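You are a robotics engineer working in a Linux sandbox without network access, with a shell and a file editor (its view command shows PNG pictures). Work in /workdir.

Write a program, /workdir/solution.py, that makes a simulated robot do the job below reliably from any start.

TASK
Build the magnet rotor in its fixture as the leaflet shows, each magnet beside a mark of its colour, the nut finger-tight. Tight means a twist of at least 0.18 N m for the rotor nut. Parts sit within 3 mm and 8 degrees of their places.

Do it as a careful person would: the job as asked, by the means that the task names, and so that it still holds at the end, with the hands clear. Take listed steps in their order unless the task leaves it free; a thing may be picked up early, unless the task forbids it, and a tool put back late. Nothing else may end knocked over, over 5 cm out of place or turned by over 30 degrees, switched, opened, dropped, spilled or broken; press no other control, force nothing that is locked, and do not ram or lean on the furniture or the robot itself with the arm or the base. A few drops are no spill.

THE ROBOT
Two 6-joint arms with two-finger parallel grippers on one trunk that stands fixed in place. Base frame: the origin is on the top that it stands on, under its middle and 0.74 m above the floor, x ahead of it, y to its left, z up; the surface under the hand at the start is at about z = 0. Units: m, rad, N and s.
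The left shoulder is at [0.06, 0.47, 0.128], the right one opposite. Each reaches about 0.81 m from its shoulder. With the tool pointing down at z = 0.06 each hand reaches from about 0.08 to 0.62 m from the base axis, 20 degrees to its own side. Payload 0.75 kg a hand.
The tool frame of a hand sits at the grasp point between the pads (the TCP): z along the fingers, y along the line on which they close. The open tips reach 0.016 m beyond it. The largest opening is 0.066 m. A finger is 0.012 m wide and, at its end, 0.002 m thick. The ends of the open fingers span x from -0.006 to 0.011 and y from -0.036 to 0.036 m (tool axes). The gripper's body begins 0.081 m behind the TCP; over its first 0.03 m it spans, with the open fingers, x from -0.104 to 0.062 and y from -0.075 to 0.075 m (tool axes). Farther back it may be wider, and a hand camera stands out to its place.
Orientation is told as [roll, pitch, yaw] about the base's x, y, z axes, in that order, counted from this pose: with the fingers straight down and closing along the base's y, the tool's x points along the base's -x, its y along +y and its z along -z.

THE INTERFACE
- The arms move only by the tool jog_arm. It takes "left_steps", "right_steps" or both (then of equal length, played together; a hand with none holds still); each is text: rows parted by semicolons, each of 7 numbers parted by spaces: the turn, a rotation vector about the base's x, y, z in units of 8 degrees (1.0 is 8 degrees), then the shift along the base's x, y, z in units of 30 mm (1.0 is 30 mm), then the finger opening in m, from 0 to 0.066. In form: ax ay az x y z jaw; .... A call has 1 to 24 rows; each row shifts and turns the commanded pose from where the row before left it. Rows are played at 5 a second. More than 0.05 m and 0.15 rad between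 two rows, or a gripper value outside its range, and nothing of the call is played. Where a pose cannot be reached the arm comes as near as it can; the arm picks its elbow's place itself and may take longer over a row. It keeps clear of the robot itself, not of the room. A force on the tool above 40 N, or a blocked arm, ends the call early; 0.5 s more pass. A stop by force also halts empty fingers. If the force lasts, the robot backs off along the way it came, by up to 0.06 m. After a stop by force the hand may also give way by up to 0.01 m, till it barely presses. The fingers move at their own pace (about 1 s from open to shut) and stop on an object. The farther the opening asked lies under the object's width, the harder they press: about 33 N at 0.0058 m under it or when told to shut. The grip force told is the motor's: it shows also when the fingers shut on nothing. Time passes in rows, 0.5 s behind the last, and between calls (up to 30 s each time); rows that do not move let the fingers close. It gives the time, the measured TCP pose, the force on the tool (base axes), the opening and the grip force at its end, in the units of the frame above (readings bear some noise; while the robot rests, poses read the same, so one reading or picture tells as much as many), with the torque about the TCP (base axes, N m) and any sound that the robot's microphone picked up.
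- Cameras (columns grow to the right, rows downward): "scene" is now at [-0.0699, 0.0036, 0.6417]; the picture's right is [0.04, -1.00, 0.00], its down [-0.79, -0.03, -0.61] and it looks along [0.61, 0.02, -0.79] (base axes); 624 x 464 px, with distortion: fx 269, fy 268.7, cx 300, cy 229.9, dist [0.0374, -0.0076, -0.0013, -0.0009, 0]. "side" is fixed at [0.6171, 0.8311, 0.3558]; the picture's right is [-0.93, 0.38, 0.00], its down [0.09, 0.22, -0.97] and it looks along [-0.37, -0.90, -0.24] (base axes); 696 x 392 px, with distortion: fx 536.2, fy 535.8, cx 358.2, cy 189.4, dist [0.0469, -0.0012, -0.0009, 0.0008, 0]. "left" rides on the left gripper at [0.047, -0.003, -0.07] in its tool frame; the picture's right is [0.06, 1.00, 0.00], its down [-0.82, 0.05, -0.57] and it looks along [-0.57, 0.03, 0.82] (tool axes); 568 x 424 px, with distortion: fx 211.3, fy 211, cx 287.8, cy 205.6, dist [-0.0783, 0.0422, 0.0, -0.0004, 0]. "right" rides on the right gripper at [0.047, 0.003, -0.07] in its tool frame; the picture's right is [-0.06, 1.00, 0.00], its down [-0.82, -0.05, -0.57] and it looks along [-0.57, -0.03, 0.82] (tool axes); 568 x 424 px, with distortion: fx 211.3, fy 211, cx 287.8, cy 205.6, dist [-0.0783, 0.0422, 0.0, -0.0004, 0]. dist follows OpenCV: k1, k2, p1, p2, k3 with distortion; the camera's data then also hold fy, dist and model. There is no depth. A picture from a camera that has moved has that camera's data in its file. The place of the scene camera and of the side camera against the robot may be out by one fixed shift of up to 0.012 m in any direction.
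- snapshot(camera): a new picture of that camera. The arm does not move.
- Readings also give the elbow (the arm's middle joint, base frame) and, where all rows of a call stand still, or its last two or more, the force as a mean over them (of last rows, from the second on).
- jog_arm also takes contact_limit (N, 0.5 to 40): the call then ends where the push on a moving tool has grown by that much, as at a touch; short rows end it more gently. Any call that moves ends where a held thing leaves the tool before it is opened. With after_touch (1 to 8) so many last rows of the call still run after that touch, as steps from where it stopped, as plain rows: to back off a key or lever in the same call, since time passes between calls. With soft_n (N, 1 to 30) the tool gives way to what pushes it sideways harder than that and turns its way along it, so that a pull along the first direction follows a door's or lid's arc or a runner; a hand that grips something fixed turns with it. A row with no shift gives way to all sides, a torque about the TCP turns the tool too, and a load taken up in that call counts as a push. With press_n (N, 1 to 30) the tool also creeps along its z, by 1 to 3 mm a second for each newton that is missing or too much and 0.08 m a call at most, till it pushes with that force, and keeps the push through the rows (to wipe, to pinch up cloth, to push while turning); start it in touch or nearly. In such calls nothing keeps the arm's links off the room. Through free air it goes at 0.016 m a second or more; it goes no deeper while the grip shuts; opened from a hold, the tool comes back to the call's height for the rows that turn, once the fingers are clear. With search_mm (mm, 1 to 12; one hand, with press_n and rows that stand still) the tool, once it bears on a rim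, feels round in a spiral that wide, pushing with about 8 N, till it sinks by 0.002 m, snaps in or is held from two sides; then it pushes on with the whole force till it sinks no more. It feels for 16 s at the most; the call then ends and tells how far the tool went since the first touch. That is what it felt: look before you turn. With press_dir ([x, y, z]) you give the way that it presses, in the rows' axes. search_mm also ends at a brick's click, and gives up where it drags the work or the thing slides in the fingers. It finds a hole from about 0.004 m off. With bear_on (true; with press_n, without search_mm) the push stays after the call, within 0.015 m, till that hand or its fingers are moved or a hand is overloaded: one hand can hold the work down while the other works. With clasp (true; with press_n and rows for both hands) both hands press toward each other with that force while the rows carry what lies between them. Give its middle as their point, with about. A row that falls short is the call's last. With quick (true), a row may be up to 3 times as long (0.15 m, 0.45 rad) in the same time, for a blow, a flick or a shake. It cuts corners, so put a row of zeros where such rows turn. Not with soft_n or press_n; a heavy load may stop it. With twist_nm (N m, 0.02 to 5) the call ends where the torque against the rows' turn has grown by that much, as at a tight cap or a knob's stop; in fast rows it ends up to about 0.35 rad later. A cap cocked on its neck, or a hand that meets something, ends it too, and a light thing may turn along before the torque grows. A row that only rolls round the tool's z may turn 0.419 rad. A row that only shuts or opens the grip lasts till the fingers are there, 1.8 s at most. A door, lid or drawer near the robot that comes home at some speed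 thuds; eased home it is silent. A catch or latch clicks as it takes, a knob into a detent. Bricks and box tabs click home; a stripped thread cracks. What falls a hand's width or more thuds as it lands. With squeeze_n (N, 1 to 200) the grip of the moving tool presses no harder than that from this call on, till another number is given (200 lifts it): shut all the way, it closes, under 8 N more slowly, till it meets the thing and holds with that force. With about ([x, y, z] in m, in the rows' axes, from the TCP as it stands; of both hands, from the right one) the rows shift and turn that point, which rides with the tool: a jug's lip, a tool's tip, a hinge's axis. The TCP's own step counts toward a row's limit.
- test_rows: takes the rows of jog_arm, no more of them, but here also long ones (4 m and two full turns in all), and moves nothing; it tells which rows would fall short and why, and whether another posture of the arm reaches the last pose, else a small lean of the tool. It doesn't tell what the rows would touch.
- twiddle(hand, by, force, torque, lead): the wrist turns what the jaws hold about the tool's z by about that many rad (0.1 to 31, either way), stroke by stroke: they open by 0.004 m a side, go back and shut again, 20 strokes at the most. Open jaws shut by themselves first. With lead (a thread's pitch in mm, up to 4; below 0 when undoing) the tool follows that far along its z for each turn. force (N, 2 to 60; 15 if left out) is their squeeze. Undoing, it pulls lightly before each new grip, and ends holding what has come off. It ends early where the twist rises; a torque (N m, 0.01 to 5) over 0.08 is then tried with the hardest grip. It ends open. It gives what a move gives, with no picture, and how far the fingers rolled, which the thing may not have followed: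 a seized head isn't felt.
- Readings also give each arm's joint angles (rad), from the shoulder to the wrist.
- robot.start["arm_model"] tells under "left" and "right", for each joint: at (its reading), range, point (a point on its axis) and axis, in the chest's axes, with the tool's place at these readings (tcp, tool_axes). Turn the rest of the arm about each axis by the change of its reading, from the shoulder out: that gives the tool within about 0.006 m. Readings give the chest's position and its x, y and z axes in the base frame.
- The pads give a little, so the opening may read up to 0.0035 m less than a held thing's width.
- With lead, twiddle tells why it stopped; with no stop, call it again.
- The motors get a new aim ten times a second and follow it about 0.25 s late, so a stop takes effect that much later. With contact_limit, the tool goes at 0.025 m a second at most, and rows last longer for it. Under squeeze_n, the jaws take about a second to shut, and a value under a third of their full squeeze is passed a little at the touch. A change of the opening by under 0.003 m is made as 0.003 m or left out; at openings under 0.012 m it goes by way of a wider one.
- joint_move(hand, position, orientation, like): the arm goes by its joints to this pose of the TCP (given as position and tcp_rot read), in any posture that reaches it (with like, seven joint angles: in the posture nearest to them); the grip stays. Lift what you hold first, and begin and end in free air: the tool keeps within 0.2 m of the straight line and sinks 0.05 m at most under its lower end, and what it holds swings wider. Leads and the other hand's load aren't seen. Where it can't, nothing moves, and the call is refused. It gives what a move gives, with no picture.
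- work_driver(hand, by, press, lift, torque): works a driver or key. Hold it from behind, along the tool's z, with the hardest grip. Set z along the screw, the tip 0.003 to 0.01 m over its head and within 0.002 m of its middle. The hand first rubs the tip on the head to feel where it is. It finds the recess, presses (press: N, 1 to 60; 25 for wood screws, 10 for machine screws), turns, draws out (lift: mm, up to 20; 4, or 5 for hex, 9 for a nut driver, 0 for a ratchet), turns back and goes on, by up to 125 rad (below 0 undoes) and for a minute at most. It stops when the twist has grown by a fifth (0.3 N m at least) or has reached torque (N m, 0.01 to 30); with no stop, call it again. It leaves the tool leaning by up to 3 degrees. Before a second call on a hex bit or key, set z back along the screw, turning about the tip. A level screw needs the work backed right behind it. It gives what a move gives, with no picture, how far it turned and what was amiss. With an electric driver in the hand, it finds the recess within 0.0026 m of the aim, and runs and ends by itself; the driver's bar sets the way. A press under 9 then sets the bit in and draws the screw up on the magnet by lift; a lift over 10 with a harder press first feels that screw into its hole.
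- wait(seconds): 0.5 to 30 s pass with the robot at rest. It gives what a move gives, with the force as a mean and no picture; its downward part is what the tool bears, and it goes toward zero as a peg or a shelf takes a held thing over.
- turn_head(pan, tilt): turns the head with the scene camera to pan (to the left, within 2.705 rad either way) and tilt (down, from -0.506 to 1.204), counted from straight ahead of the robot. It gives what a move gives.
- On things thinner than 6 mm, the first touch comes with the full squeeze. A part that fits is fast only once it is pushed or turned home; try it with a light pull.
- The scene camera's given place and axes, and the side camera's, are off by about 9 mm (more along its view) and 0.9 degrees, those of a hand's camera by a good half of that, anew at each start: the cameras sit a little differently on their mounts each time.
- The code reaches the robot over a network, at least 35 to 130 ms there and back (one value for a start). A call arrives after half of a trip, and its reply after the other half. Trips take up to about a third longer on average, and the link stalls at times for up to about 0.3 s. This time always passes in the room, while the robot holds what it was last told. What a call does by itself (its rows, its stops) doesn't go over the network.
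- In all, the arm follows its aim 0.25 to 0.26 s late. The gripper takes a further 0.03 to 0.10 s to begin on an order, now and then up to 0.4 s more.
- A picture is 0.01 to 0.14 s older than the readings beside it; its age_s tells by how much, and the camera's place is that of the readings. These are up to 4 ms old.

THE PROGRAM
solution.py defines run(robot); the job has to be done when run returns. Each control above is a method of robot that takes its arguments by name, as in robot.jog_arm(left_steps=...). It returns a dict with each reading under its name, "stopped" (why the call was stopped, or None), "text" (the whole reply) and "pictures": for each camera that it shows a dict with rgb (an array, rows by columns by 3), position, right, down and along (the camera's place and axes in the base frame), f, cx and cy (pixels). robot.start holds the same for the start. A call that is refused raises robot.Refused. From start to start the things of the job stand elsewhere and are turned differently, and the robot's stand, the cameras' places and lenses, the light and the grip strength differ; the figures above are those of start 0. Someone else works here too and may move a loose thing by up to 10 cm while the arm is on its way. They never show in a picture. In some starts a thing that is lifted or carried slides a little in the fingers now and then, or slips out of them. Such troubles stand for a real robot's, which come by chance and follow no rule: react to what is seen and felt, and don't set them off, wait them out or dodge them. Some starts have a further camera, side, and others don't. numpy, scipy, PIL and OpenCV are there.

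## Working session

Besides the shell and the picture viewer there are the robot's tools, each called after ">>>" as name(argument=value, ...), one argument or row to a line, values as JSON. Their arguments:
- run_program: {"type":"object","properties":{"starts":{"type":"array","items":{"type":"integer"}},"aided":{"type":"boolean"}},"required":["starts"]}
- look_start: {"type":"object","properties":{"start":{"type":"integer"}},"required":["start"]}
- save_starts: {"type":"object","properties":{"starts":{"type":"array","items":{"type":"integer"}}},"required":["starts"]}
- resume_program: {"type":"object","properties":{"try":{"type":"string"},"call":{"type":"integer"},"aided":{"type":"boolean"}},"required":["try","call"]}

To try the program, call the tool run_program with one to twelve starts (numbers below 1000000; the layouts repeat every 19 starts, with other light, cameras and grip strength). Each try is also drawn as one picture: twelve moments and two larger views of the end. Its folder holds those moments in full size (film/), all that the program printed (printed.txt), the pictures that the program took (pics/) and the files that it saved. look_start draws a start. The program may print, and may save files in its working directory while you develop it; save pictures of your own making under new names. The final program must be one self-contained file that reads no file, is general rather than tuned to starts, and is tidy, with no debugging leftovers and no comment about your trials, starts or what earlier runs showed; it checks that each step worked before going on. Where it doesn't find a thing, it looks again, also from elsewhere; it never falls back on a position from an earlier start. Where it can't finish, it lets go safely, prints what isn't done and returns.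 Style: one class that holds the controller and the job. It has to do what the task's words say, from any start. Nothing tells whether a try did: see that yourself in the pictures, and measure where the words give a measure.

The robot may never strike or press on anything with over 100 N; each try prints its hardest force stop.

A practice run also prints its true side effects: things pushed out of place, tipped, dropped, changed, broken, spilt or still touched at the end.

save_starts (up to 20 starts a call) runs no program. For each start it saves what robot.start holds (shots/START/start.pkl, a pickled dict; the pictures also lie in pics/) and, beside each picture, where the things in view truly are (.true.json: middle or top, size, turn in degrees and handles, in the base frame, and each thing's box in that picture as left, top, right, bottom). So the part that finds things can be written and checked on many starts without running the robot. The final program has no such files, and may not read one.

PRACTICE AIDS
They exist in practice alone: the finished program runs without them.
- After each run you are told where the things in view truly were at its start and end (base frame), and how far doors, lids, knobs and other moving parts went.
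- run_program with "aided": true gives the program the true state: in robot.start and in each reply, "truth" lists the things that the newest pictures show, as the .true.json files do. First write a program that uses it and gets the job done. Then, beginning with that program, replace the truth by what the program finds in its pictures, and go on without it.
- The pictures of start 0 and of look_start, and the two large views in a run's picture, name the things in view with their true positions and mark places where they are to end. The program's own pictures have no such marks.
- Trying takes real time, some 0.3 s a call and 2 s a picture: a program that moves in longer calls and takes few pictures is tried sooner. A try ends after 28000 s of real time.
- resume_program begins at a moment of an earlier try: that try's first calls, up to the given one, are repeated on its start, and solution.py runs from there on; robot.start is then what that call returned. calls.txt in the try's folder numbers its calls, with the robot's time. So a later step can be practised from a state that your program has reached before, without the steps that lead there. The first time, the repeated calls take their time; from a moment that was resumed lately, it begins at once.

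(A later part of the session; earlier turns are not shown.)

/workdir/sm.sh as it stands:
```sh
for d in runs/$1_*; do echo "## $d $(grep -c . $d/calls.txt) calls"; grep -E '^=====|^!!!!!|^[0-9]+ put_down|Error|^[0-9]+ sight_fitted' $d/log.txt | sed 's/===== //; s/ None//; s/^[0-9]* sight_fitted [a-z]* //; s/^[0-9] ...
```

```bash
cd /workdir && sh sm.sh 044 && cat runs/044_start68/log.txt | head -150
```

```text
## runs/044_start58 778 calls
shaft [0] h-1.0;core [2] h-1.2;red 1 [4];put_down h2.0;red 3 [6] h2.0;red 5 [8] h2.0;blue 0 [10] h0.0;blue 2 [12] h0.0;blue 4 [14] h0.0;ring [16];!!!!! the ring is no longer where it was [fetch, pick_loose];ring [17];ring [18] h-3.0;nut [19] h10.9 h8.7 h8.2 h6.2 h5.3 h4.4 h3.0 h1.6 h2.1;

## runs/044_start60 962 calls
shaft [0] h0.1;core [2] h-0.5;red 1 [4] h0.0;red 3 [6];put_down h0.0;red 5 [8];put_down h2.0;blue 0 [10] h0.0;blue 2 [12];put_down h2.0;blue 4 [14];put_down h2.0;ring [16];!!!!! the left arm row 4: the held thing left the tool [mount, travel];ring [17];ring [18] h-1.3;nut [19];put_down;!!!!! the left arm row 7: the held thing left the tool [fetch, pick_loose, lift];nut [20] h10.6 h8.5 h7.3 h6.4 h4.9 h4.1 h2.3 h1.5;nut [21] h1.8;

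## runs/044_start61 911 calls
shaft [0];put_down h-1.9;core [2];put_down h-1.1;red 1 [4] h2.0;red 3 [6] h2.0;red 5 [8] h2.0;blue 0 [10] h2.0;blue 2 [12] h2.0;blue 4 [14] h2.0;ring [16];put_down;!!!!! the ring is no longer where it was [fetch, pick_loose];ring [17];ring [18] h-2.2;nut [19] h9.3 h9.7 h8.1 h6.8 h4.9 h3.5 h2.5 h0.9 h1.1;

## runs/044_start68 302 calls
shaft [0];put_down;!!!!! the shaft is not where it seemed to be [fetch, pick_loose];shaft [1];!!!!! the shaft is not where it seemed to be [fetch, pick_loose];shaft [2];!!!!! the shaft is not where it seemed to be [fetch, pick_loose];shaft [3];!!!!! the shaft is not where it seemed to be [fetch, pick_loose];shaft [4];!!!!! the shaft is not where it seemed to be [fetch, pick_loose];shaft [5];!!!!! the shaft is not where it seemed to be [fetch, pick_loose];shaft [6];!!!!! the shaft is not where it seemed to be [fetch, pick_loose];shaft [7];!!!!! the shaft is not where it seemed to be [fetch, pick_loose];shaft [8];!!!!! the shaft is not where it seemed to be [fetch, pick_loose];shaft [9];!!!!! the shaft is not in sight [fetch, survey];shaft [10];!!!!! the shaft is not in sight [fetch, survey];shaft [11];!!!!! the shaft is not in sight [fetch, survey];

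## runs/044_start69 1014 calls
shaft [0] h-0.7;core [2] h-0.8;red 1 [4];put_down h0.0;red 3 [6];put_down h2.0;red 5 [8];put_down h2.0;blue 0 [10];put_down h2.0;blue 2 [12];put_down h2.0;blue 4 [14];put_down h0.0;ring [16] h-2.5;nut [18];put_down h10.2 h8.3 h6.8 h6.4 h4.8 h3.7 h2.2 h0.8 h2.0;

## runs/044_start70 718 calls
shaft [0] h-1.7;core [2] h-1.6;red 1 [4] h2.0;red 3 [6] h2.0;red 5 [8] h2.0;blue 0 [10] h2.0;blue 2 [12] h-2.0;blue 4 [14] h2.0;ring [16] h-2.9;nut [18] h10.1 h9.4 h7.9 h7.5 h5.6 h3.9 h2.4 h1.2 h2.9;

## runs/044_start71 1064 calls
shaft [0] h-2.3;core [2] h-0.8;red 1 [4];put_down h2.0;red 3 [6];put_down h2.0;red 5 [8];put_down h2.0;blue 0 [10];put_down h2.0;blue 2 [12];put_down h2.0;blue 4 [14];put_down h-2.0;ring [16];put_down h-1.2;nut [18] h10.8 h8.5 h7.4 h6.2 h5.1 h3.2 h2.1 h1.1 h2.5;

## runs/044_start72 793 calls
shaft [0] h-1.2;core [2] h-1.6;red 1 [4] h2.0;red 3 [6] h2.0;red 5 [8] h0.0;blue 0 [10] h-2.0;blue 2 [12] h0.0;blue 4 [14] h0.0;ring [16] h-3.5;nut [18];put_down h10.6 h9.2 h8.8 h7.8 h6.7 h6.4 h5.6 h4.9 h4.3 h3.4 h2.8 h2.1 h1.1 h2.0;

## runs/044_start73 851 calls
shaft [0] h-1.0;core [2];put_down h-1.5;red 1 [4] h2.0;red 3 [6] h2.0;red 5 [8] h0.0;blue 0 [10] h2.0;blue 2 [12] h-2.0;blue 4 [14] h2.0;ring [16];!!!!! the ring is no longer where it was [fetch, pick_loose];ring [17];put_down;!!!!! the right arm row 4: the held thing left the tool [mount, travel];ring [18];ring [19] h-2.4;nut [20] h10.2 h9.5 h8.3 h6.4 h5.6 h4.6 h2.4 h2.0 h2.3;

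## runs/044_start74 759 calls
shaft [0] h-0.1;core [2] h-0.6;red 1 [4] h0.0;red 3 [6] h0.0;red 5 [8] h0.0;blue 0 [10] h-2.0;blue 2 [12] h0.0;blue 4 [14] h-2.0;ring [16] h-2.6;nut [18];!!!!! the nut is no longer where it was [fetch, pick_loose];nut [19] h10.2 h9.2 h8.0 h6.3 h4.9 h5.3 h2.2 h1.1;nut [20] h2.6;

## runs/044_start75 858 calls
shaft [0] h-1.7;core [2] h-0.8;red 1 [4];put_down h2.0;red 3 [6] h2.0;red 5 [8] h2.0;blue 0 [10] h-2.0;blue 2 [12] h0.0;blue 4 [14] h2.0;ring [16] h-2.4;nut [18];put_down h9.8 h8.3 h8.0 h6.7 h5.1 h3.8 h2.4 h1.1 h0.8;

## runs/044_start76 882 calls
shaft [0] h-1.9;core [2];put_down h-2.1;red 1 [4] h2.0;red 3 [6] h2.0;red 5 [8];put_down h0.0;blue 0 [10] h0.0;blue 2 [12] h0.0;blue 4 [14] h0.0;ring [16];put_down h-3.1;nut [18] h9.7 h8.7 h7.5 h5.7 h5.1 h3.7 h1.4 h0.6 h1.6;

2 calibrate_camera None [ 4.1 -0.9 -1.5] [ 0.4  0.  -0.2]
5 calibrate_camera None [ -1.5   0.7 -10. ] [-0.5  0.1  0.9]
===== shaft None [0]
8 survey fixture[270 -62] tray[ 232 -272] shaft[448 142] core[386 -14] ring[228  40] nut[ 432 -228] stand[256 118]
8 plan_pick shaft left direct=False lean 0
   jump [ 0.  -0.8 -0.2  0.   1.6 -0.5] now [ 0.  -0.8 -0.2  0.   1.6 -0.5] [260. -48.]
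18 sight #0 l rotor_edges0() q0.99 [-10.4  14.   -0. ] [-0.  -0.   0.5]
22 travel miss [ 0.8  1.5 -4.7]
22 sight #1 l rotor_edges0() q0.98 [-1.3  2.8 -0. ] [-0.2 -0.  -0. ]
28 sight #2 l shaft_edges q0.83 [-2.3 -7.9 -2.4] [-0.1 -0.1  0. ]
34 sight #3 l shaft_edges q0.90 [-7.4 -0.1  0. ] [-0.  0. -0.]
36 sight #4 l shaft_edges q0.83 [1.6 1.6 0.1] [-0.  0. -0.]
38 sight #5 l shaft_edges q0.86 [ 2.4  1.2 -0.4] [ 0. -0.  0.]
41 sight #6 l shaft_edges q0.89 [ 2.  -0.7  0.2] [-0.  0. -0.]
43 sight #7 l shaft_edges q0.93 [ 2.7 -1.7 -0.1] [0.  0.1 0. ]
45 sight #8 l shaft_edges q0.90 [ 0.1 -2.2  0.8] [ 0.1 -0.   0. ]
47 sight #9 l shaft_edges q0.88 [-0.2 -2.8 -0.4] [ 0.  -0.1 -0. ]
49 sight #10 l shaft_edges q0.90 [-1.7 -1.2  0. ] [-0.1  0.  -0. ]
51 sight #11 l shaft_edges q0.92 [-1.9 -0.6  0.2] [-0.1  0.  -0. ]
53 sight #12 l shaft_edges q0.85 [-1.9  0.4 -0. ] [0. 0. 0.]
55 sight #13 l shaft_edges q0.95 [-1.9  1.3 -0.1] [0. 0. 0.]
55 find_key -108 True
55 plan_pick shaft left direct=False lean 0
63 sight #14 l shaft_edges q0.86 [5.5 6.3 1.6] [-0. -0.  0.]
65 sight #15 l shaft_edges q0.78 [-0.6 -0.5  0.9] [ 0.1 -0.   0. ]
65 sink None (2.3,-1.8,5.0|5) F5 e1.28
68 sink None (2.3,-1.8,5.0|5) (1.0,-0.9,1.2|4) (1.1,-0.5,-0.3|4) F5 e1.30
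71 held #16 shaft q0.19 w15.4 [0. 0. 0.] [0. 0. 0.]
85 held #17 shaft q0.55 w15.4 [11.6  1.9 -7.9] [ -0.1 -11.5   0.1]
95 held #18 shaft q0.55 w15.4 [0. 0. 0.] [0. 0. 0.]
116 sink shaft (-0.6,0.2,8.6|2) (-0.2,0.8,5.8|0) (0.0,-0.5,4.9|2) (0.4,-0.6,3.5|2) (-0.2,0.4,0.4|2) (0.3,0.3,-1.3|1) (0.0,0.6,-3.1|1) (0.4,-0.8,-3.5|2) (0.5,-0.7,-4.7|1) (0.4,-0.7,-6.9|2) (0.4,-0.7,-8.8|1) (0.2,-0.7,-8.8|6) (1.5,-1.5,-9.2|9) F9 e1.25
122 put_down {'core': array([386., -14.]), 'ring': array([228.,  40.]), 'nut': array([ 432., -228.]), 'shaft': array([141., -22.])}
131 survey fixture[270 -62] tray[ 232 -272] stand[256 118] shaft[154 -68] core[386 -14] ring[228  40] nut[ 432 -228]
131 plan_pick shaft right direct=True lean 0
   jump [-0.4  0.1 -0.2  0.8 -2.1  0.9] now [-0.4  0.1 -0.2  0.8 -2.1  0.9] [269. -51.]
139 sight #19 r rotor_edges0() q0.98 [-0.7 10.9  0.3] [-0.  -0.   0.8]
143 sight #20 r rotor_edges0() q0.98 [-0.1  0.2 -0. ] [-0.  0. -0.]
147 sight #21 r shaft_edges q0.42 NONE [140.4 -53.5   1.8] [  1.8   3.1 -18. ]
!!!!! the shaft is not where it seemed to be ['fp2', 'advance', 'fetch', 'pick_loose']
===== shaft None [1]
156 survey fixture[270 -62] tray[ 232 -272] stand[256 118] shaft[208  36] core[386 -14] ring[276 122] nut[ 432 -228]
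156 plan_pick shaft right direct=True lean 0
163 sight #22 r shaft_edges q0.73 NONE [231.4  47.  -39.6] [  1.2   1.4 -17.9]
!!!!! the shaft is not where it seemed to be ['fp2', 'advance', 'fetch', 'pick_loose']
===== shaft None [2]
174 survey fixture[270 -62] tray[ 232 -272] stand[256 118] shaft[208  36] core[386 -14] ring[276 122] nut[ 432 -228]
174 plan_pick shaft right direct=True lean 0
182 travel miss [-3.1 -5.1 -2.7]
182 sight #23 r shaft_edges q0.64 NONE [232.1  42.6 -39. ] [ -4.   -1.9 -17.8]
!!!!! the shaft is not where it seemed to be ['fp2', 'advance', 'fetch', 'pick_loose']
===== shaft None [3]
196 survey fixture[270 -62] tray[ 232 -272] stand[256 118] shaft[134 -70] core[382 -14] ring[222  38] nut[ 428 -230]
196 plan_pick shaft right direct=True lean 0
204 travel miss [-1.  -2.3 -5.7]
204 sight #24 r shaft_edges q0.40 NONE [175.8 -42.3  -9.7] [  5.7  -1.3 -17.9]
!!!!! the shaft is not where it seemed to be ['fp2', 'advance', 'fetch', 'pick_loose']
===== shaft None [4]
230 survey fixture[270 -62] tray[ 232 -272] stand[256 118] shaft[216  -8] core[380 -18] ring[232  32] nut[386  26]
230 plan_pick shaft right direct=True lean 0
239 sight #25 r shaft_edges q0.71 NONE [228.2  45.1 -36.7] [ -0.9   2.6 -17.8]
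!!!!! the shaft is not where it seemed to be ['fp2', 'advance', 'fetch', 'pick_loose']
===== shaft None [5]
265 survey fixture[270 -62] tray[ 232 -272] stand[256 118] shaft[498 494] core[380 -18] ring[230  32] nut[386  24]
265 plan_pick shaft left direct=False lean 0
274 sight #26 l shaft_edges q0.19 NONE [500.2 501.6  -3.3] [  0.6   0.2 -17.9]
!!!!! the shaft is not where it seemed to be ['fp2', 'advance', 'fetch', 'pick_loose']
===== shaft None [6]
310 survey fixture[270 -62] tray[ 232 -272] stand[256 118] shaft[222  66] core[382 -10] ring[270  94] nut[ 424 -214]
310 plan_pick shaft left direct=False lean 0
318 sight #27 l shaft_edges q0.66 NONE [215.9  53.4 -38.3] [ -0.5   6.7 -17.8]
!!!!! the shaft is not where it seemed to be ['fp2', 'advance', 'fetch', 'pick_loose']
===== shaft None [7]
355 survey fixture[270 -62] tray[ 232 -272] stand[256 118] shaft[244 138] core[382 -10] ring[232  38] nut[ 424 -216]
355 plan_pick shaft left direct=False lean 0
364 sight #28 l shaft_edges q0.40 NONE [244.3 123.6 -10.4] [ -5.9  -1.3 -17.8]
!!!!! the shaft is not where it seemed to be ['fp2', 'advance', 'fetch', 'pick_loose']
===== shaft None [8]
401 survey fixture[270 -62] tray[ 232 -272] stand[256 118] shaft[222  66] core[382 -10] ring[270  94] nut[ 426 -214]
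401 plan_pick shaft left direct=False lean 0
409 sight #29 l shaft_edges q0.46 NONE [219.4  57.6 -23.7] [  1.1   2.2 -17.9]
!!!!! the shaft is not where it seemed to be ['fp2', 'advance', 'fetch', 'pick_loose']
===== shaft None [9]
!!!!! the shaft is not in sight ['fp2', 'advance', 'fetch', 'g', 'survey']
===== shaft None [10]
!!!!! the shaft is not in sight ['fp2', 'advance', 'fetch', 'g', 'survey']
===== shaft None [11]
!!!!! the shaft is not in sight ['fp2', 'advance', 'fetch', 'g', 'survey']
```

```bash
cd /workdir && wc -l src/*.py && cat src/e_job.py
```

```text
   81 src/a_geom.py
  218 src/b_vision.py
  364 src/c_models.py
   98 src/c_search.py
  268 src/d_arm.py
  695 src/e_job.py
 1724 total

    def sight(self, arm, model, guess, span, cover=(), level=0.0, **options):
        """The pose of a thing that stands upright near a guess, or None where it does not show.

        Where its level is known, the sighting also corrects the arm's errors."""
        self.view = hide(self.look(arm), *cover)
        seen, quality = locate(self.view, model, guess, span)
        if quality < 0.5 or seen[2, 2] < np.cos(9 * DEG) or (level is not None and abs(seen[2, 3] - level) > 0.02):
            return None
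        return seen if level is None else self.learn_errors(arm, self.view, seen, level, **options)

    # ------------------------------------------------------------ knowing the table
    # Places are kept as the scene camera gives them; each arm has its own shift against that.

    def shift(self, arm):
        return self.fixture_pose(arm)[:3, 3] - self.places["fixture"]

    def overviews(self):
        """Pictures of the whole table: from the head at several angles, then from the hands."""
        for arm in self.arms:
            self.park(arm)
        for pan, tilt in ((0.0, 1.1), (0.4, 1.0), (-0.4, 1.0)):
            self.note(self.robot.turn_head(pan=pan, tilt=tilt))
            yield to_view(self.robot.snapshot(camera="scene")["pictures"]["scene"])
        for arm in self.arms:
            side = np.sign(arm.chain.points[1, 1])
            self.glide(arm, tool_pose([0.18, side * 0.26, 0.26], -side * 0.9))
            view = self.look(arm)
            self.park(arm)
            if "fixture" in self.places:
                view.pose = pose(-self.shift(arm)) @ view.pose
            yield view

    def find_station(self):
        for view in self.overviews():
            self.leaflet = leaflet_distance(view)
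            found = [peaks(likeness(view, name) * (self.leaflet > 0), 1, least)
                     for name, least in (("fixture", 0.62), ("tray", 0.25))]
            if all(found):
                self.places["fixture"], self.places["tray"] = (best[0][0] for best in found)
                for arm in self.arms:
                    arm.errors[12:14] = self.places["fixture"][:2]
                return
        raise Trouble("the fixture and the magnet tray are not in sight")

    def survey(self, wanted):
        """Finds the loose parts anew, and goes on looking until the wanted one is among them or in the tray."""
        names = [name for name in ("shaft", "core", "ring", "nut") if name not in self.mounted]
        names += [wanted] * (wanted in COLOURS)
        magnet_homes = (drum(0.035, 0.05, 0.1) + self.places["fixture"],
                        np.vstack([slab(-0.04, 0.04, 0.052, z) for z in (0.015, 0.05)]) + self.places["tray"])
        for view in self.overviews():
            free = (self.leaflet > 0) & (norm(CELLS) > 0.05)
            for name, half in (("fixture", (0.04, 0.05)), ("tray", (0.045, 0.065)), ("stand", (0.02, 0.02))):
                if name in self.places:
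                    free &= (np.abs(CELLS - self.places[name])[..., :2] > half).any(-1)
            sought, options = names + ["stand"] * ("stand" not in self.places), []
            for name in sought:
                scores = likeness(hide(view, *magnet_homes) if name in COLOURS else view, name) * free
                for other, place in self.wrong:
                    scores[norm(CELLS - place) < 0.02 * (other == name)] *= 0.6
                options.append(peaks(scores, 3, 0.33) + [(None, 0.0)])
            apart = (choice for choice in product(*options)
                     if all(a is None or b is None or norm(a - b) > 0.033 for (a, _), (b, _) in combinations(choice, 2)))
            for name, (place, _) in zip(sought, max(apart, key=lambda choice: sum(score for _, score in choice))):
                self.places.pop(name, None)
                if place is not None:
                    self.places[name] = place
            if wanted in self.places or self.pockets.get(wanted):
                return
        if wanted in COLOURS:
            self.pockets[wanted] = tray_pockets(wanted)
        raise Trouble(f"the {wanted} is not in sight")

    def obstacles(self, arm, skip):
        """Upright blocks as x, y, half length, half width, rounding and top."""
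        sizes = {"fixture": [(0.05, 0.06, 0.001, 0.012), (0, 0, 0.026, BOSS_TOP)],
                 "tray": [(0.048, 0.066, 0.004, 0.007), (0.037, 0.049, 0.004, 0.047)],
                 "stand": [(0.03, 0.03, 0.005, 0.007), (0, 0, 0.024, STAND_TOP)]}
        sizes.update({name: [(0, 0, item.radius + 0.005, item.height)] for name, item in PARTS.items()})
        blocks = [(0, 0, 0, 0, 0.045, 0.09), (-0.015, 0, 0, 0, 0.02, 0.7)]
        blocks += [(*other.chain.points[1, :2], 0, 0, 0.085, 0.2) for other in self.arms]
        for name, place in self.places.items():
            if name not in skip:
                blocks += [(*(place + self.shift(arm))[:2], *size) for size in sizes[name]]
        for name in set(self.mounted) - set(skip):
            blocks += [(*arm.errors[12:14], 0, 0, norm(solid[0, :2]), PARTS[name].seat + solid[:, 2].max())
                       for solid in PARTS[name].solids]
        return np.array(blocks)

    def clearance(self, arm, points, skip=()):
        blocks = self.obstacles(arm, skip)
        beside = norm(np.maximum(np.abs(points[:, None, :2] - blocks[:, :2]) - blocks[:, 2:4], 0)) - blocks[:, 4]
        leaning_back = points - self.shift(arm) - points[:, 2:] * X * np.tan(LEAFLET_LEAN)
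        return min(np.maximum(beside, points[:, 2:] - blocks[:, 5]).min(),
                   np.maximum(self.leaflet[cell_of(leaning_back)], points[:, 2] - 0.28).min())

    # ------------------------------------------------------------ getting about

    def comfort(self, arm, tools, opening, skip=()):
        """How good some poses of a hand are: None if out of reach, else mostly their clearance."""
        joints = [solve(arm.chain, tool) for tool in tools]
        if not all(within_reach(arm.chain, angles) for angles in joints):
            return None
        room = self.clearance(arm, np.vstack([apply(tool, hand_points(opening)) for tool in tools]), skip)
        stretch = max(0.0, 1.0 - min(angles[2] for angles in joints))
        refusals = sum(norm(gap(tools[0], barred) * [1, 1, 0, 0.2, 0.2, 0.2]) < 0.04 for barred in arm.barred)
        return room, min(4 * room - 0.018, room, 0.02) - 0.001 * abs(joints[0][5]) - 0.025 * stretch - 0.1 * refusals

    def travel(self, arm, goal, skip=()):
        """Goes up to the goal's height at least, over to it by a way that is clear, and down."""
        start = self.tool(arm)
        if start[2, 3] < goal[2, 3] - 0.005:
            self.glide(arm, at_height(start, self.highest(arm, start, goal[2, 3])), pace=0.015)
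            start = self.tool(arm)
        points = hand_points(arm.jaw)
        if arm.load:
            points = np.vstack([points, *(apply(arm.held, solid) for solid in PARTS[arm.load].solids)])
        over = at_height(goal, self.highest(arm, goal, start[2, 3]))
        aside = pose([0.2, 0.5 * arm.chain.points[1, 1], max(start[2, 3], goal[2, 3])])
        back = (start[:3, 3] - goal[:3, 3]) * [1, 1, 0]
        ways = [[pose(0.08 * back / norm(back)) @ over] * int(norm(back) > 0.12)]
        ways += [[pose(0.06 * bearing(angle * DEG)) @ over] for angle in range(0, 360, 60)]
        ways += [[pose(aside[:3, 3], frame[:3, :3]) for frame in (start, goal)] + way for way in ways]
        best, room = [], -1.0
        for way in ways:
            track = [arm.joints + arm.errors[:6]]
            if all(within_reach(arm.chain, solve(arm.chain, frame)) for frame in way):
                for frame in way + [over]:
                    track += list(self.track(arm, track[-1], frame, 0.012)[1:])
                rooms = [self.clearance(arm, apply(forward(arm.chain, joints)[0], points), skip) for joints in track]
                enough = min(0.012, rooms[0], rooms[-1]) - 0.002
                if min(rooms) > room:
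                    best, room = way, min(rooms)
                if room >= enough:
                    break
        for frame in best:
            self.glide(arm, frame)
        self.glide(arm, over, pace=0.02)
        if over[2, 3] > goal[2, 3] + 0.005:
            self.glide(arm, goal, pace=0.02)

    def highest(self, arm, frame, height):
        """The greatest height up to a given one at which a pose is within reach."""
        while height > frame[2, 3] and not within_reach(arm.chain, solve(arm.chain, at_height(frame, height))):
            height -= 0.004
        return max(height, frame[2, 3])

    def park(self, arm):
        goal = tool_pose([0.24, 0.9 * arm.chain.points[1, 1], 0.25], 0.0)
        if norm(gap(self.tool(arm), goal)[:3]) > 0.03:
            if self.leaflet is None or "fixture" not in self.places:
                self.glide(arm, goal)
            else:
                self.travel(arm, at_height(goal, 0.19))
                self.glide(arm, goal)

    def hover(self, arm, tool):
        return at_height(tool, self.highest(arm, tool, HOVER))

    def vantage(self, arm, tool):
        """Where to look from at what lies under a pose of the tool. After each mishap it is a little elsewhere."""
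        spot = self.hover(arm, pose(0.025 * bearing(2.4 * self.mishaps)) @ tool)
        usable = self.mishaps and (self.comfort(arm, [spot], OPEN) or [0])[0] > 0.008
        return spot if usable else self.hover(arm, tool)

    def take_turn(self, arm):
        """Sends the other arm out of the way. An arm's first turn starts with a far and a near look at the fixture."""
        self.park(self.arms[arm is self.arms[0]])
        if arm.knows_fixture:
            return
        arm.jaw = OPEN
        toward = heading(self.places["fixture"] - arm.chain.points[1])
        for height, yaw, least, span in ((HOVER, 0.5 * toward, 0.015, 70), (0.13, 0.0, 0.0, 15)):
            spots = (tool_pose(self.fixture_pose(arm)[:3, 3] - back * bearing(toward) + height * Z, yaw)
                     for back in np.arange(least, 0.3, 0.01))
            spot = next(spot for spot in spots if within_reach(arm.chain, solve(arm.chain, pose(0.02 * Z) @ spot)))
            if not arm.knows_fixture or self.clearance(arm, apply(spot, hand_points(OPEN))) > 0.01:
                self.travel(arm, spot if arm.knows_fixture else self.vantage(arm, spot))
                self.sight_fixture(arm, span)
                arm.knows_fixture = True

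    def load_solids(self, arm):
        return [apply(self.tool(arm) @ arm.held, solid) for solid in PARTS[arm.load].solids] if arm.load else []

    def sight_fixture(self, arm, span=25, spared=()):
        for span in (span, span + 25):
            seen = self.sight(arm, partial(rotor_edges, built=self.mounted, spared=spared), self.fixture_pose(arm), span,
                              self.load_solids(arm), known=IN_PLACE)
            if seen is not None:
                return seen
        raise Trouble(f"the {arm.side} hand does not see the fixture")

    # ------------------------------------------------------------ planning

    def seat_of(self, arm, name, slot):
        """Where a part belongs, as far as it is known without a new look."""
        return self.fixture_pose(arm) @ pose(PARTS[name].seat * Z) @ in_slot(slot)

    def carry_height(self, name):
        """How high a part's foot is carried."""
        return {"shaft": CARRY, "red": 0.110, "blue": 0.110}.get(name, 0.143)

    def plan_mounting(self, arm, name, held, seat):
        """The best way round for a held part on its seat, as merit and pose, or None."""
        item, options = PARTS[name], []
        for angle in item.turns:
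            turned = seat @ turn(angle * Z)
            tools = [at_height(turned, height) @ inverse(held) for height in (item.seat + item.stop, self.carry_height(name))]
            rating = self.comfort(arm, tools, item.width + 0.004, ("fixture", *PARTS))
            if rating and rating[0] > 0:
                options.append((rating[1], turned))
        return max(options, key=lambda option: option[0], default=None)

    def plan_grips(self, arm, name, where, leans=(0.0,), skip=()):
        """The ways in which an arm can take a part, as merit, room, and the part's pose in the hand."""
        item, options = PARTS[name], []
        for lean, yaw in product(leans, item.grips):
            held = inverse(grip_pose(item, yaw, lean))
            tool = where @ inverse(held)
            rating = self.comfort(arm, [tool, at_height(tool, max(HOVER - 0.02, tool[2, 3]))], approach_opening(item),
                                  (name, *skip))
            if rating:
                askew = {"shaft": abs(yaw), "nut": 2 * abs(np.sin(3 * yaw))}.get(name, 0.0)
                options.append((rating[1] - 0.015 * abs(lean) - 0.004 * askew, rating[0], held))
        return sorted(options, key=lambda option: -option[0])

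    def plan_direct(self, arm, name, where, slot, skip=()):
        """The best grip with which an arm can both take a part and mount it, as merit and pose, or None."""
        options, seat = [], self.seat_of(arm, name, slot)
        for merit, room, held in self.plan_grips(arm, name, where, skip=skip):
            key_in_view = name != "shaft" or held[0, 0] < -0.7
            mounting = room > 0.002 and key_in_view and self.plan_mounting(arm, name, held, seat)
            if mounting:
                options.append((merit + mounting[0], held))
            if len(PARTS[name].turns) > 2:
                break
        return max(options, key=lambda option: option[0], default=None)

    def plan_pick(self, name, place, yaw, slot, arms, skip=()):
        """The arm and the grip for a part, and whether that arm can go on to mount it."""
        wheres = [(arm, pose(place + self.shift(arm)) @ turn(yaw * Z)) for arm in arms]
        direct = [(plan, arm) for arm, where in wheres for plan in [self.plan_direct(arm, name, where, slot, skip)] if plan]
        if direct:
            (_, held), arm = max(direct, key=lambda option: option[0][0])
            return arm, held, True
        others = [(option, arm) for arm, where in wheres
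                  for option in self.plan_grips(arm, name, where, (0.0, 0.3, -0.3, 0.55, -0.55), skip)[:1]]
        if not others:
            self.wrong.append((name, self.places.pop(name, place)))
            raise Trouble(f"the {name} is out of reach")
        (_, _, held), arm = max(others, key=lambda option: option[0][0])
        return arm, held, False

    def plan_spot(self, arm, slot):
        """A free spot to stand the held part on, if possible one from which an arm can mount it."""
        name, item, now = arm.load, PARTS[arm.load], self.tool(arm) @ arm.held
        middle = self.places["fixture"]
        spots = [np.array([x, y, 0.0]) for x in np.arange(0.06, 0.46, 0.02) for y in np.arange(-0.36, 0.37, 0.02)]
        rooms = [self.clearance(arm, (spot + self.shift(arm))[None] + 0.003 * Z, (name,)) - item.radius for spot in spots]
< truncated lines 268-387 >
....jaw = approach_opening(item)
        self.settle(arm, pose((above + 0.01) * Z) @ where, held, pace=0.02)
        model = partial(item.edges, covered=POCKET * (level > 0)) if name in COLOURS else item.edges
        for last in (False, True):
            seen = self.sight(arm, model, where, 10, level=None if name in COLOURS else level, doubts=item.doubts)
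            if seen is None or (name in COLOURS and not shows_magnet(self.view, seen, name)):
                return None
            if name == "nut":
                seen = seen @ turn(hexagon_turn(self.view, seen) * Z)
            where = self.stand_up(seen, name, level, where if name in ("shaft", "ring") else None)
            if not last:
                self.glide(arm, pose(above * Z) @ where @ inverse(held), pace=0.003)
        return where

    def grasp(self, arm, name, where, held):
        """Sinks the open fingers around a part and shuts them on it."""
        self.sink(arm, where, held, 0.008, 0.004)
        if self.sink(arm, where, held)[2] < 0.004:
            self.grip(arm, 0.0)
        if not -0.004 < arm.width - PARTS[name].width < 0.005 or arm.width < 0.002:
            raise Trouble(f"the fingers did not close on the {name}")
        arm.load, arm.held = name, inverse(self.tool(arm)) @ where
        arm.held[1, 3] = 0.0

    def lift(self, arm):
        self.glide(arm, pose(0.025 * Z) @ self.tool(arm), pace=0.005)
        self.check_load(arm, True)

    def stand_up(self, seen, name, level, like):
        """A sighted pose made upright and moved along the line of sight to its known level."""
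        top = apply(seen, (COLLAR_TOP if name == "shaft" else PARTS[name].height) * Z)
        ray, rise = top - self.view.pose[:3, 3], top[2] - seen[2, 3]
        if name not in ("core", "shaft"):
            top = top + ray * (level + rise - top[2]) / ray[2]
        return pose(top - rise * Z) @ turn(heading((seen if like is None else like)[:3, 0]) * Z)

    def check_load(self, arm, fresh=False):
        """Checks that the part is still held, and sees how it sits in the fingers now."""
        name, item = arm.load, PARTS[arm.load]
        view, tool = self.look(arm), self.tool(arm)
        if arm.width < max(item.width - 0.005, 0.002):
            arm.load = None
            raise Trouble(f"the {name} has slipped out of the fingers")
        before = tool @ arm.held
        if name in COLOURS:
            seen, quality = slid_magnet(view, before, name)
            seen = fit(view, item.edges, seen, [0.001, 0.0004, 0.002, 0.01, 0.05, 0.01], (2, 1.5))[0]
            change = np.abs(gap(np.eye(4), inverse(before) @ seen))
            if not fresh and (change < [0.0007, 0.0005, 0.0022, 0.04, 0.05, 0.04]).all():
                seen = before
        else:
            seen, quality = slid_part(view, tool, arm.held, name)
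        if quality < 0.5:
            return
        if name == "shaft":
            angle, shown = key_turn([(view, seen)])
            seen = seen @ turn(angle * Z * (shown and abs(wrap(angle)) > 9 * DEG))
        arm.held = inverse(tool) @ seen

    def let_go(self, arm):
        tool = self.tool(arm)
        self.ease(arm)
        self.grip(arm, release_opening(arm.width))
        arm.load = None
        self.glide(arm, pose(0.012 * Z) @ tool, pace=0.004, free=False)
        self.glide(arm, at_height(tool, self.highest(arm, tool, max(HOVER, tool[2, 3] + 0.012))), pace=0.015)

    def put_down(self, arm, slot):
        """Stands the held part on a free spot."""
        name = arm.load
        where = self.plan_spot(arm, slot)
        self.travel(arm, at_height(where, CARRY) @ inverse(arm.held))
        self.check_load(arm)
        self.settle(arm, at_height(where, 0.02), arm.held, 0.003, 0.015)
        self.check_load(arm)
        self.glide(arm, at_height(where, 0.009) @ inverse(arm.held), pace=0.003)
        self.sink(arm, where, arm.held, -0.01, gain=0.2)
        where = at_height(upright(self.tool(arm) @ arm.held), 0.0)
        self.remember(arm, name, where)
        self.let_go(arm)
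        self.post = None

    def sight_seat(self, arm, name, slot):
        if slot is None:
            return self.sight_fixture(arm) @ pose(PARTS[name].seat * Z)
        return self.sight_core(arm) @ in_slot(slot)

    def sight_core(self, arm):
        """The mounted core's pose."""
        level = PARTS["core"].seat
        cover = self.load_solids(arm) + [apply(self.fixture_pose(arm), drum(0.0085, 0.098, 0.13))]
        for span in (20, 45):
            seen = self.sight(arm, partial(core_edges, filled=self.slots), self.fixture_pose(arm) @ pose(level * Z),
                              span, cover, level, known=ON_AXIS)
            if seen is not None:
                return seen
        raise Trouble("the core does not show on the shaft")

    def mount(self, arm, slot):
        """Carries the held part to the rotor and fits it."""
        name, item = arm.load, PARTS[arm.load]
        rough = self.seat_of(arm, name, slot)
        plan = self.plan_mounting(arm, name, arm.held, rough)
        if plan is None:
            raise Trouble(f"the {name} cannot be mounted as it is held")
        way_round, seat = inverse(rough) @ plan[1], plan[1]
        self.travel(arm, at_height(seat, self.carry_height(name)) @ inverse(arm.held))
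        self.post = arm, seat @ inverse(arm.held)
        if name == "shaft":
            self.check_load(arm)
        for attempt in range(8):
            self.settle(arm, pose((item.mouth + 0.013) * Z) @ seat, arm.held)
            for last in (False, True):
                self.check_load(arm)
                seat = self.sight_seat(arm, name, slot) @ way_round
                if not last:
                    self.glide(arm, pose((item.mouth + 0.008) * Z) @ seat @ inverse(arm.held), pace=0.003)
            miss = self.sink(arm, seat, arm.held, item.mouth + 0.002)
            if norm(miss[:2]) > item.aim * (1 + 0.15 * attempt):
                continue
            rolls = np.radians([6, 12, 18] if len(item.turns) == 1 else [3])
            miss = self.sink(arm, seat, arm.held, max(item.mouth - 0.006, item.stop), rolls=rolls)
            if miss[2] < item.mouth - 0.004:
                miss = self.sink(arm, seat, arm.held, item.stop, 0.004, 0.2, 8.0, rolls)
            if miss[2] < item.enough:
                return
            self.glide(arm, pose((item.mouth + 0.013 - miss[2]) * Z) @ self.tool(arm), pace=0.005, free=False)
        raise Trouble(f"the {name} does not go in")

    def roll_range(self, arm):
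        """How far back and how far on the hand can turn where it is, as clockwise angles of its last joint."""
        ends = []
        for step in (-0.1, 0.1):
            joints = arm.joints + arm.errors[:6]
            while True:
                following = joints + step * arm.chain.sense * LAST_JOINT
                points = apply(forward(arm.chain, following)[0], hand_points(0.04))
                if abs(following[5]) > 2.85 or self.clearance(arm, points, PARTS) < 0.012:
                    break
                joints = following
            ends.append(arm.chain.sense * (joints[5] - arm.errors[5]))
        return ends

    def tighten(self, arm):
        """Runs the nut down in strokes, each with a new grip on its flats, until it takes the twist."""
        item, flat = PARTS["nut"], 60 * DEG
        held = inverse(tool_pose((0.0035 + TIPS) * Z, 0.0))
        first, last = self.roll_range(arm)
        arm.load, heights = None, []
        while len(heights) < 8 or heights[-1] < heights[-7] - 0.001:
            self.ease(arm)
            self.grip(arm, approach_opening(item))
            self.roll(arm, -flat * np.floor((arm.chain.sense * arm.joints[5] - first) / flat + 0.1))
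            seen, height = self.sight_fitted(arm, "nut", None)
            if seen is None:
                raise Trouble("the nut does not show on the shaft")
            heights.append(height)
            askew, seated = wrap(gap(seen, self.tool(arm) @ held)[5], flat), height < HOME
            if seated and abs(askew) > 7 * DEG:
                self.roll(arm, askew)
            nut = pose(seen[:3, 3]) @ turn(heading((self.tool(arm) @ held)[:3, 0]) * Z)
            for _ in range(8):
                miss = gap(self.tool(arm) @ held, nut)[:3]
                if norm(miss * [1, 1, 0.6]) < 0.001:
                    break
                self.nudge(arm, held, np.r_[np.clip(0.6 * miss, -0.002, 0.002), 0, 0, 0])
            self.grip(arm, 0.0)
            if arm.width > item.width - 0.004:
                met = not self.roll(arm, last - arm.chain.sense * arm.joints[5], twist_nm=0.2)
                if met and seated and self.twist_nut(arm) > TIGHT:
                    self.tight = True
                    self.centre_rotor(arm)
                    return
        raise Trouble("the nut does not run down")

    def twist_nut(self, arm):
        """Twists the nut hard, but not so hard that it forces the fingers apart. Returns a twist read twice."""
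        width, twists = arm.width, [0.0, 0.0]
        while len(twists) < 20 and twists[-1] < 1.5 * TIGHT and arm.width < width + 0.0005:
            self.roll(arm, 0.02)
            twists.append(arm.twist)
        return sorted(twists)[-2]

    def centre_rotor(self, arm):
        """Tightening has turned the rotor to the end of its key's play. This takes it back to the middle."""
        start = arm.joints[5]
        for _ in range(16):
            if abs(arm.joints[5] - start) > KEY_PLAY or arm.twist < -0.15:
                return
            self.roll(arm, -0.015)

    # ------------------------------------------------------------ checking

    def sight_fitted(self, arm, name, slot):
        """The pose of a part on the rotor and its height over its seat, both None where it does not show there."""
        if slot is None:
            rotor = self.sight_fixture(arm, spared=[name])
            seen = fit_on_shaft(self.view, rotor, name)
            return seen, None if seen is None else (inverse(rotor) @ seen)[2, 3] - PARTS[name].seat
        seat = self.sight_core(arm) @ in_slot(slot)
        height = magnet_height(self.view, seat, name)
        return None if height is None else seat @ pose(height * Z), height

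    def inspect(self, name, slot):
        """Looks for a part from where a hand last brought it over the rotor, then from either side of that."""
        arm, tool = self.post
        self.take_turn(arm)
        self.grip(arm, OPEN)
        for aside in (0.0, 0.7, -0.7):
            spot = self.hover(arm, tool @ turn(aside * Z))
            if aside and (self.comfort(arm, [spot], OPEN) or [0])[0] < 0.005:
                continue
            if norm(gap(self.tool(arm), spot) * [1, 1, 1, 0, 0, 0.1]) > 0.025:
                self.travel(arm, spot)
            seen, height = self.sight_fitted(arm, name, slot)
            if seen is not None:
                return seen, height
        return None, None

    def regrip(self, name, where):
        """Takes hold again of a part that sits on the rotor."""
        arm, item = self.post[0], PARTS[name]
        held = min((inverse(grip_pose(item, yaw, 0.0)) for yaw in item.grips),
                   key=lambda grip: norm(gap(self.post[1], where @ inverse(grip))[3:]))
        self.grip(arm, release_opening(item.width))
        self.settle(arm, pose(0.025 * Z) @ upright(where), held)
        self.misled = True  # until the fingers bear the sighting out
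        self.grasp(arm, name, upright(where), held)
        self.misled = False
        return arm

    # ------------------------------------------------------------ the job

    def fetch(self, name, slot):
        """Gets a part into a hand that can mount it, by way of the table if need be."""
        for _ in range(3):
            if slot is None or (self.mishaps and name not in self.places):
                self.survey(name)
            arm, direct = self.pick_loose(name, slot) if name in self.places else self.pick_magnet(name, slot)
            if direct:
                return arm
            self.put_down(arm, slot)
        raise Trouble(f"the {name} cannot be held so that it can be mounted")

    def free_hands(self, slot):
        """Lifts the hands clear, and stands a part that is still held on the table."""
        for arm in self.arms:
            if not arm.jaw and not arm.load:
                self.let_go(arm)
            tool = self.tool(arm)
            if tool[2, 3] < HOVER - 0.015 or arm.load or arm.adrift:
                self.glide(arm, at_height(tool, self.highest(arm, tool, HOVER + 0.025)), pace=0.008, free=False)
            if arm.adrift:
                self.renew_aim(arm)
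            if arm.load:
                self.put_down(arm, slot)

    def advance(self, name, slot):
        """Does what a part needs next, from wherever it is now. Returns True once it is seen to be home."""
        self.free_hands(slot)
        seen, height = self.inspect(name, slot) if self.post and not self.misled else (None, None)
        self.misled = False
        if seen is None:
            arm = self.fetch(name, slot)
            self.mount(arm, slot)
        elif height < (HOME if slot is None else 0.008) and (self.tight or name != "nut"):
            self.mounted.append(name)
            self.slots += [slot] * (slot is not None)
            self.post, self.mishaps = None, 0
            return True
        else:
            arm = self.regrip(name, seen)
            if name != "nut":
                raise Trouble(f"the {name} did not go home")
        if name == "nut":
            self.tighten(arm)
        self.let_go(arm)
        return False

    def get_ready(self):
        for arm in self.arms:
            self.park(arm)
            self.calibrate_camera(arm)
        self.find_station()
        return True

    def withdraw(self):
        self.free_hands(None)
        for arm in self.arms:
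            self.park(arm)
        return True

    def persist(self, tries, action, *arguments):
        """Repeats an action until it reports success. Returns whether it did."""
        for _ in range(tries):
            try:
                if action(*arguments):
                    return True
            except (Trouble, self.robot.Refused) as trouble:
                print(f"Trouble: {trouble}")
                self.mishaps += 1
        return False

    def build(self):
        if self.persist(3, self.get_ready):
            for name, slot in STEPS:
                if not self.persist(12, self.advance, name, slot):
                    break
        if not self.persist(4, self.withdraw):
            print("Not done: drawing the hands back.")
        left = [name + " magnet" * (name in COLOURS) for name, _ in STEPS[len(self.mounted):]]
        print(f"Not done: fitting the {', '.join(left)}." if left else "The rotor is built and its nut is tight.")


def run(robot):
    RotorBuilder(robot).build()
```

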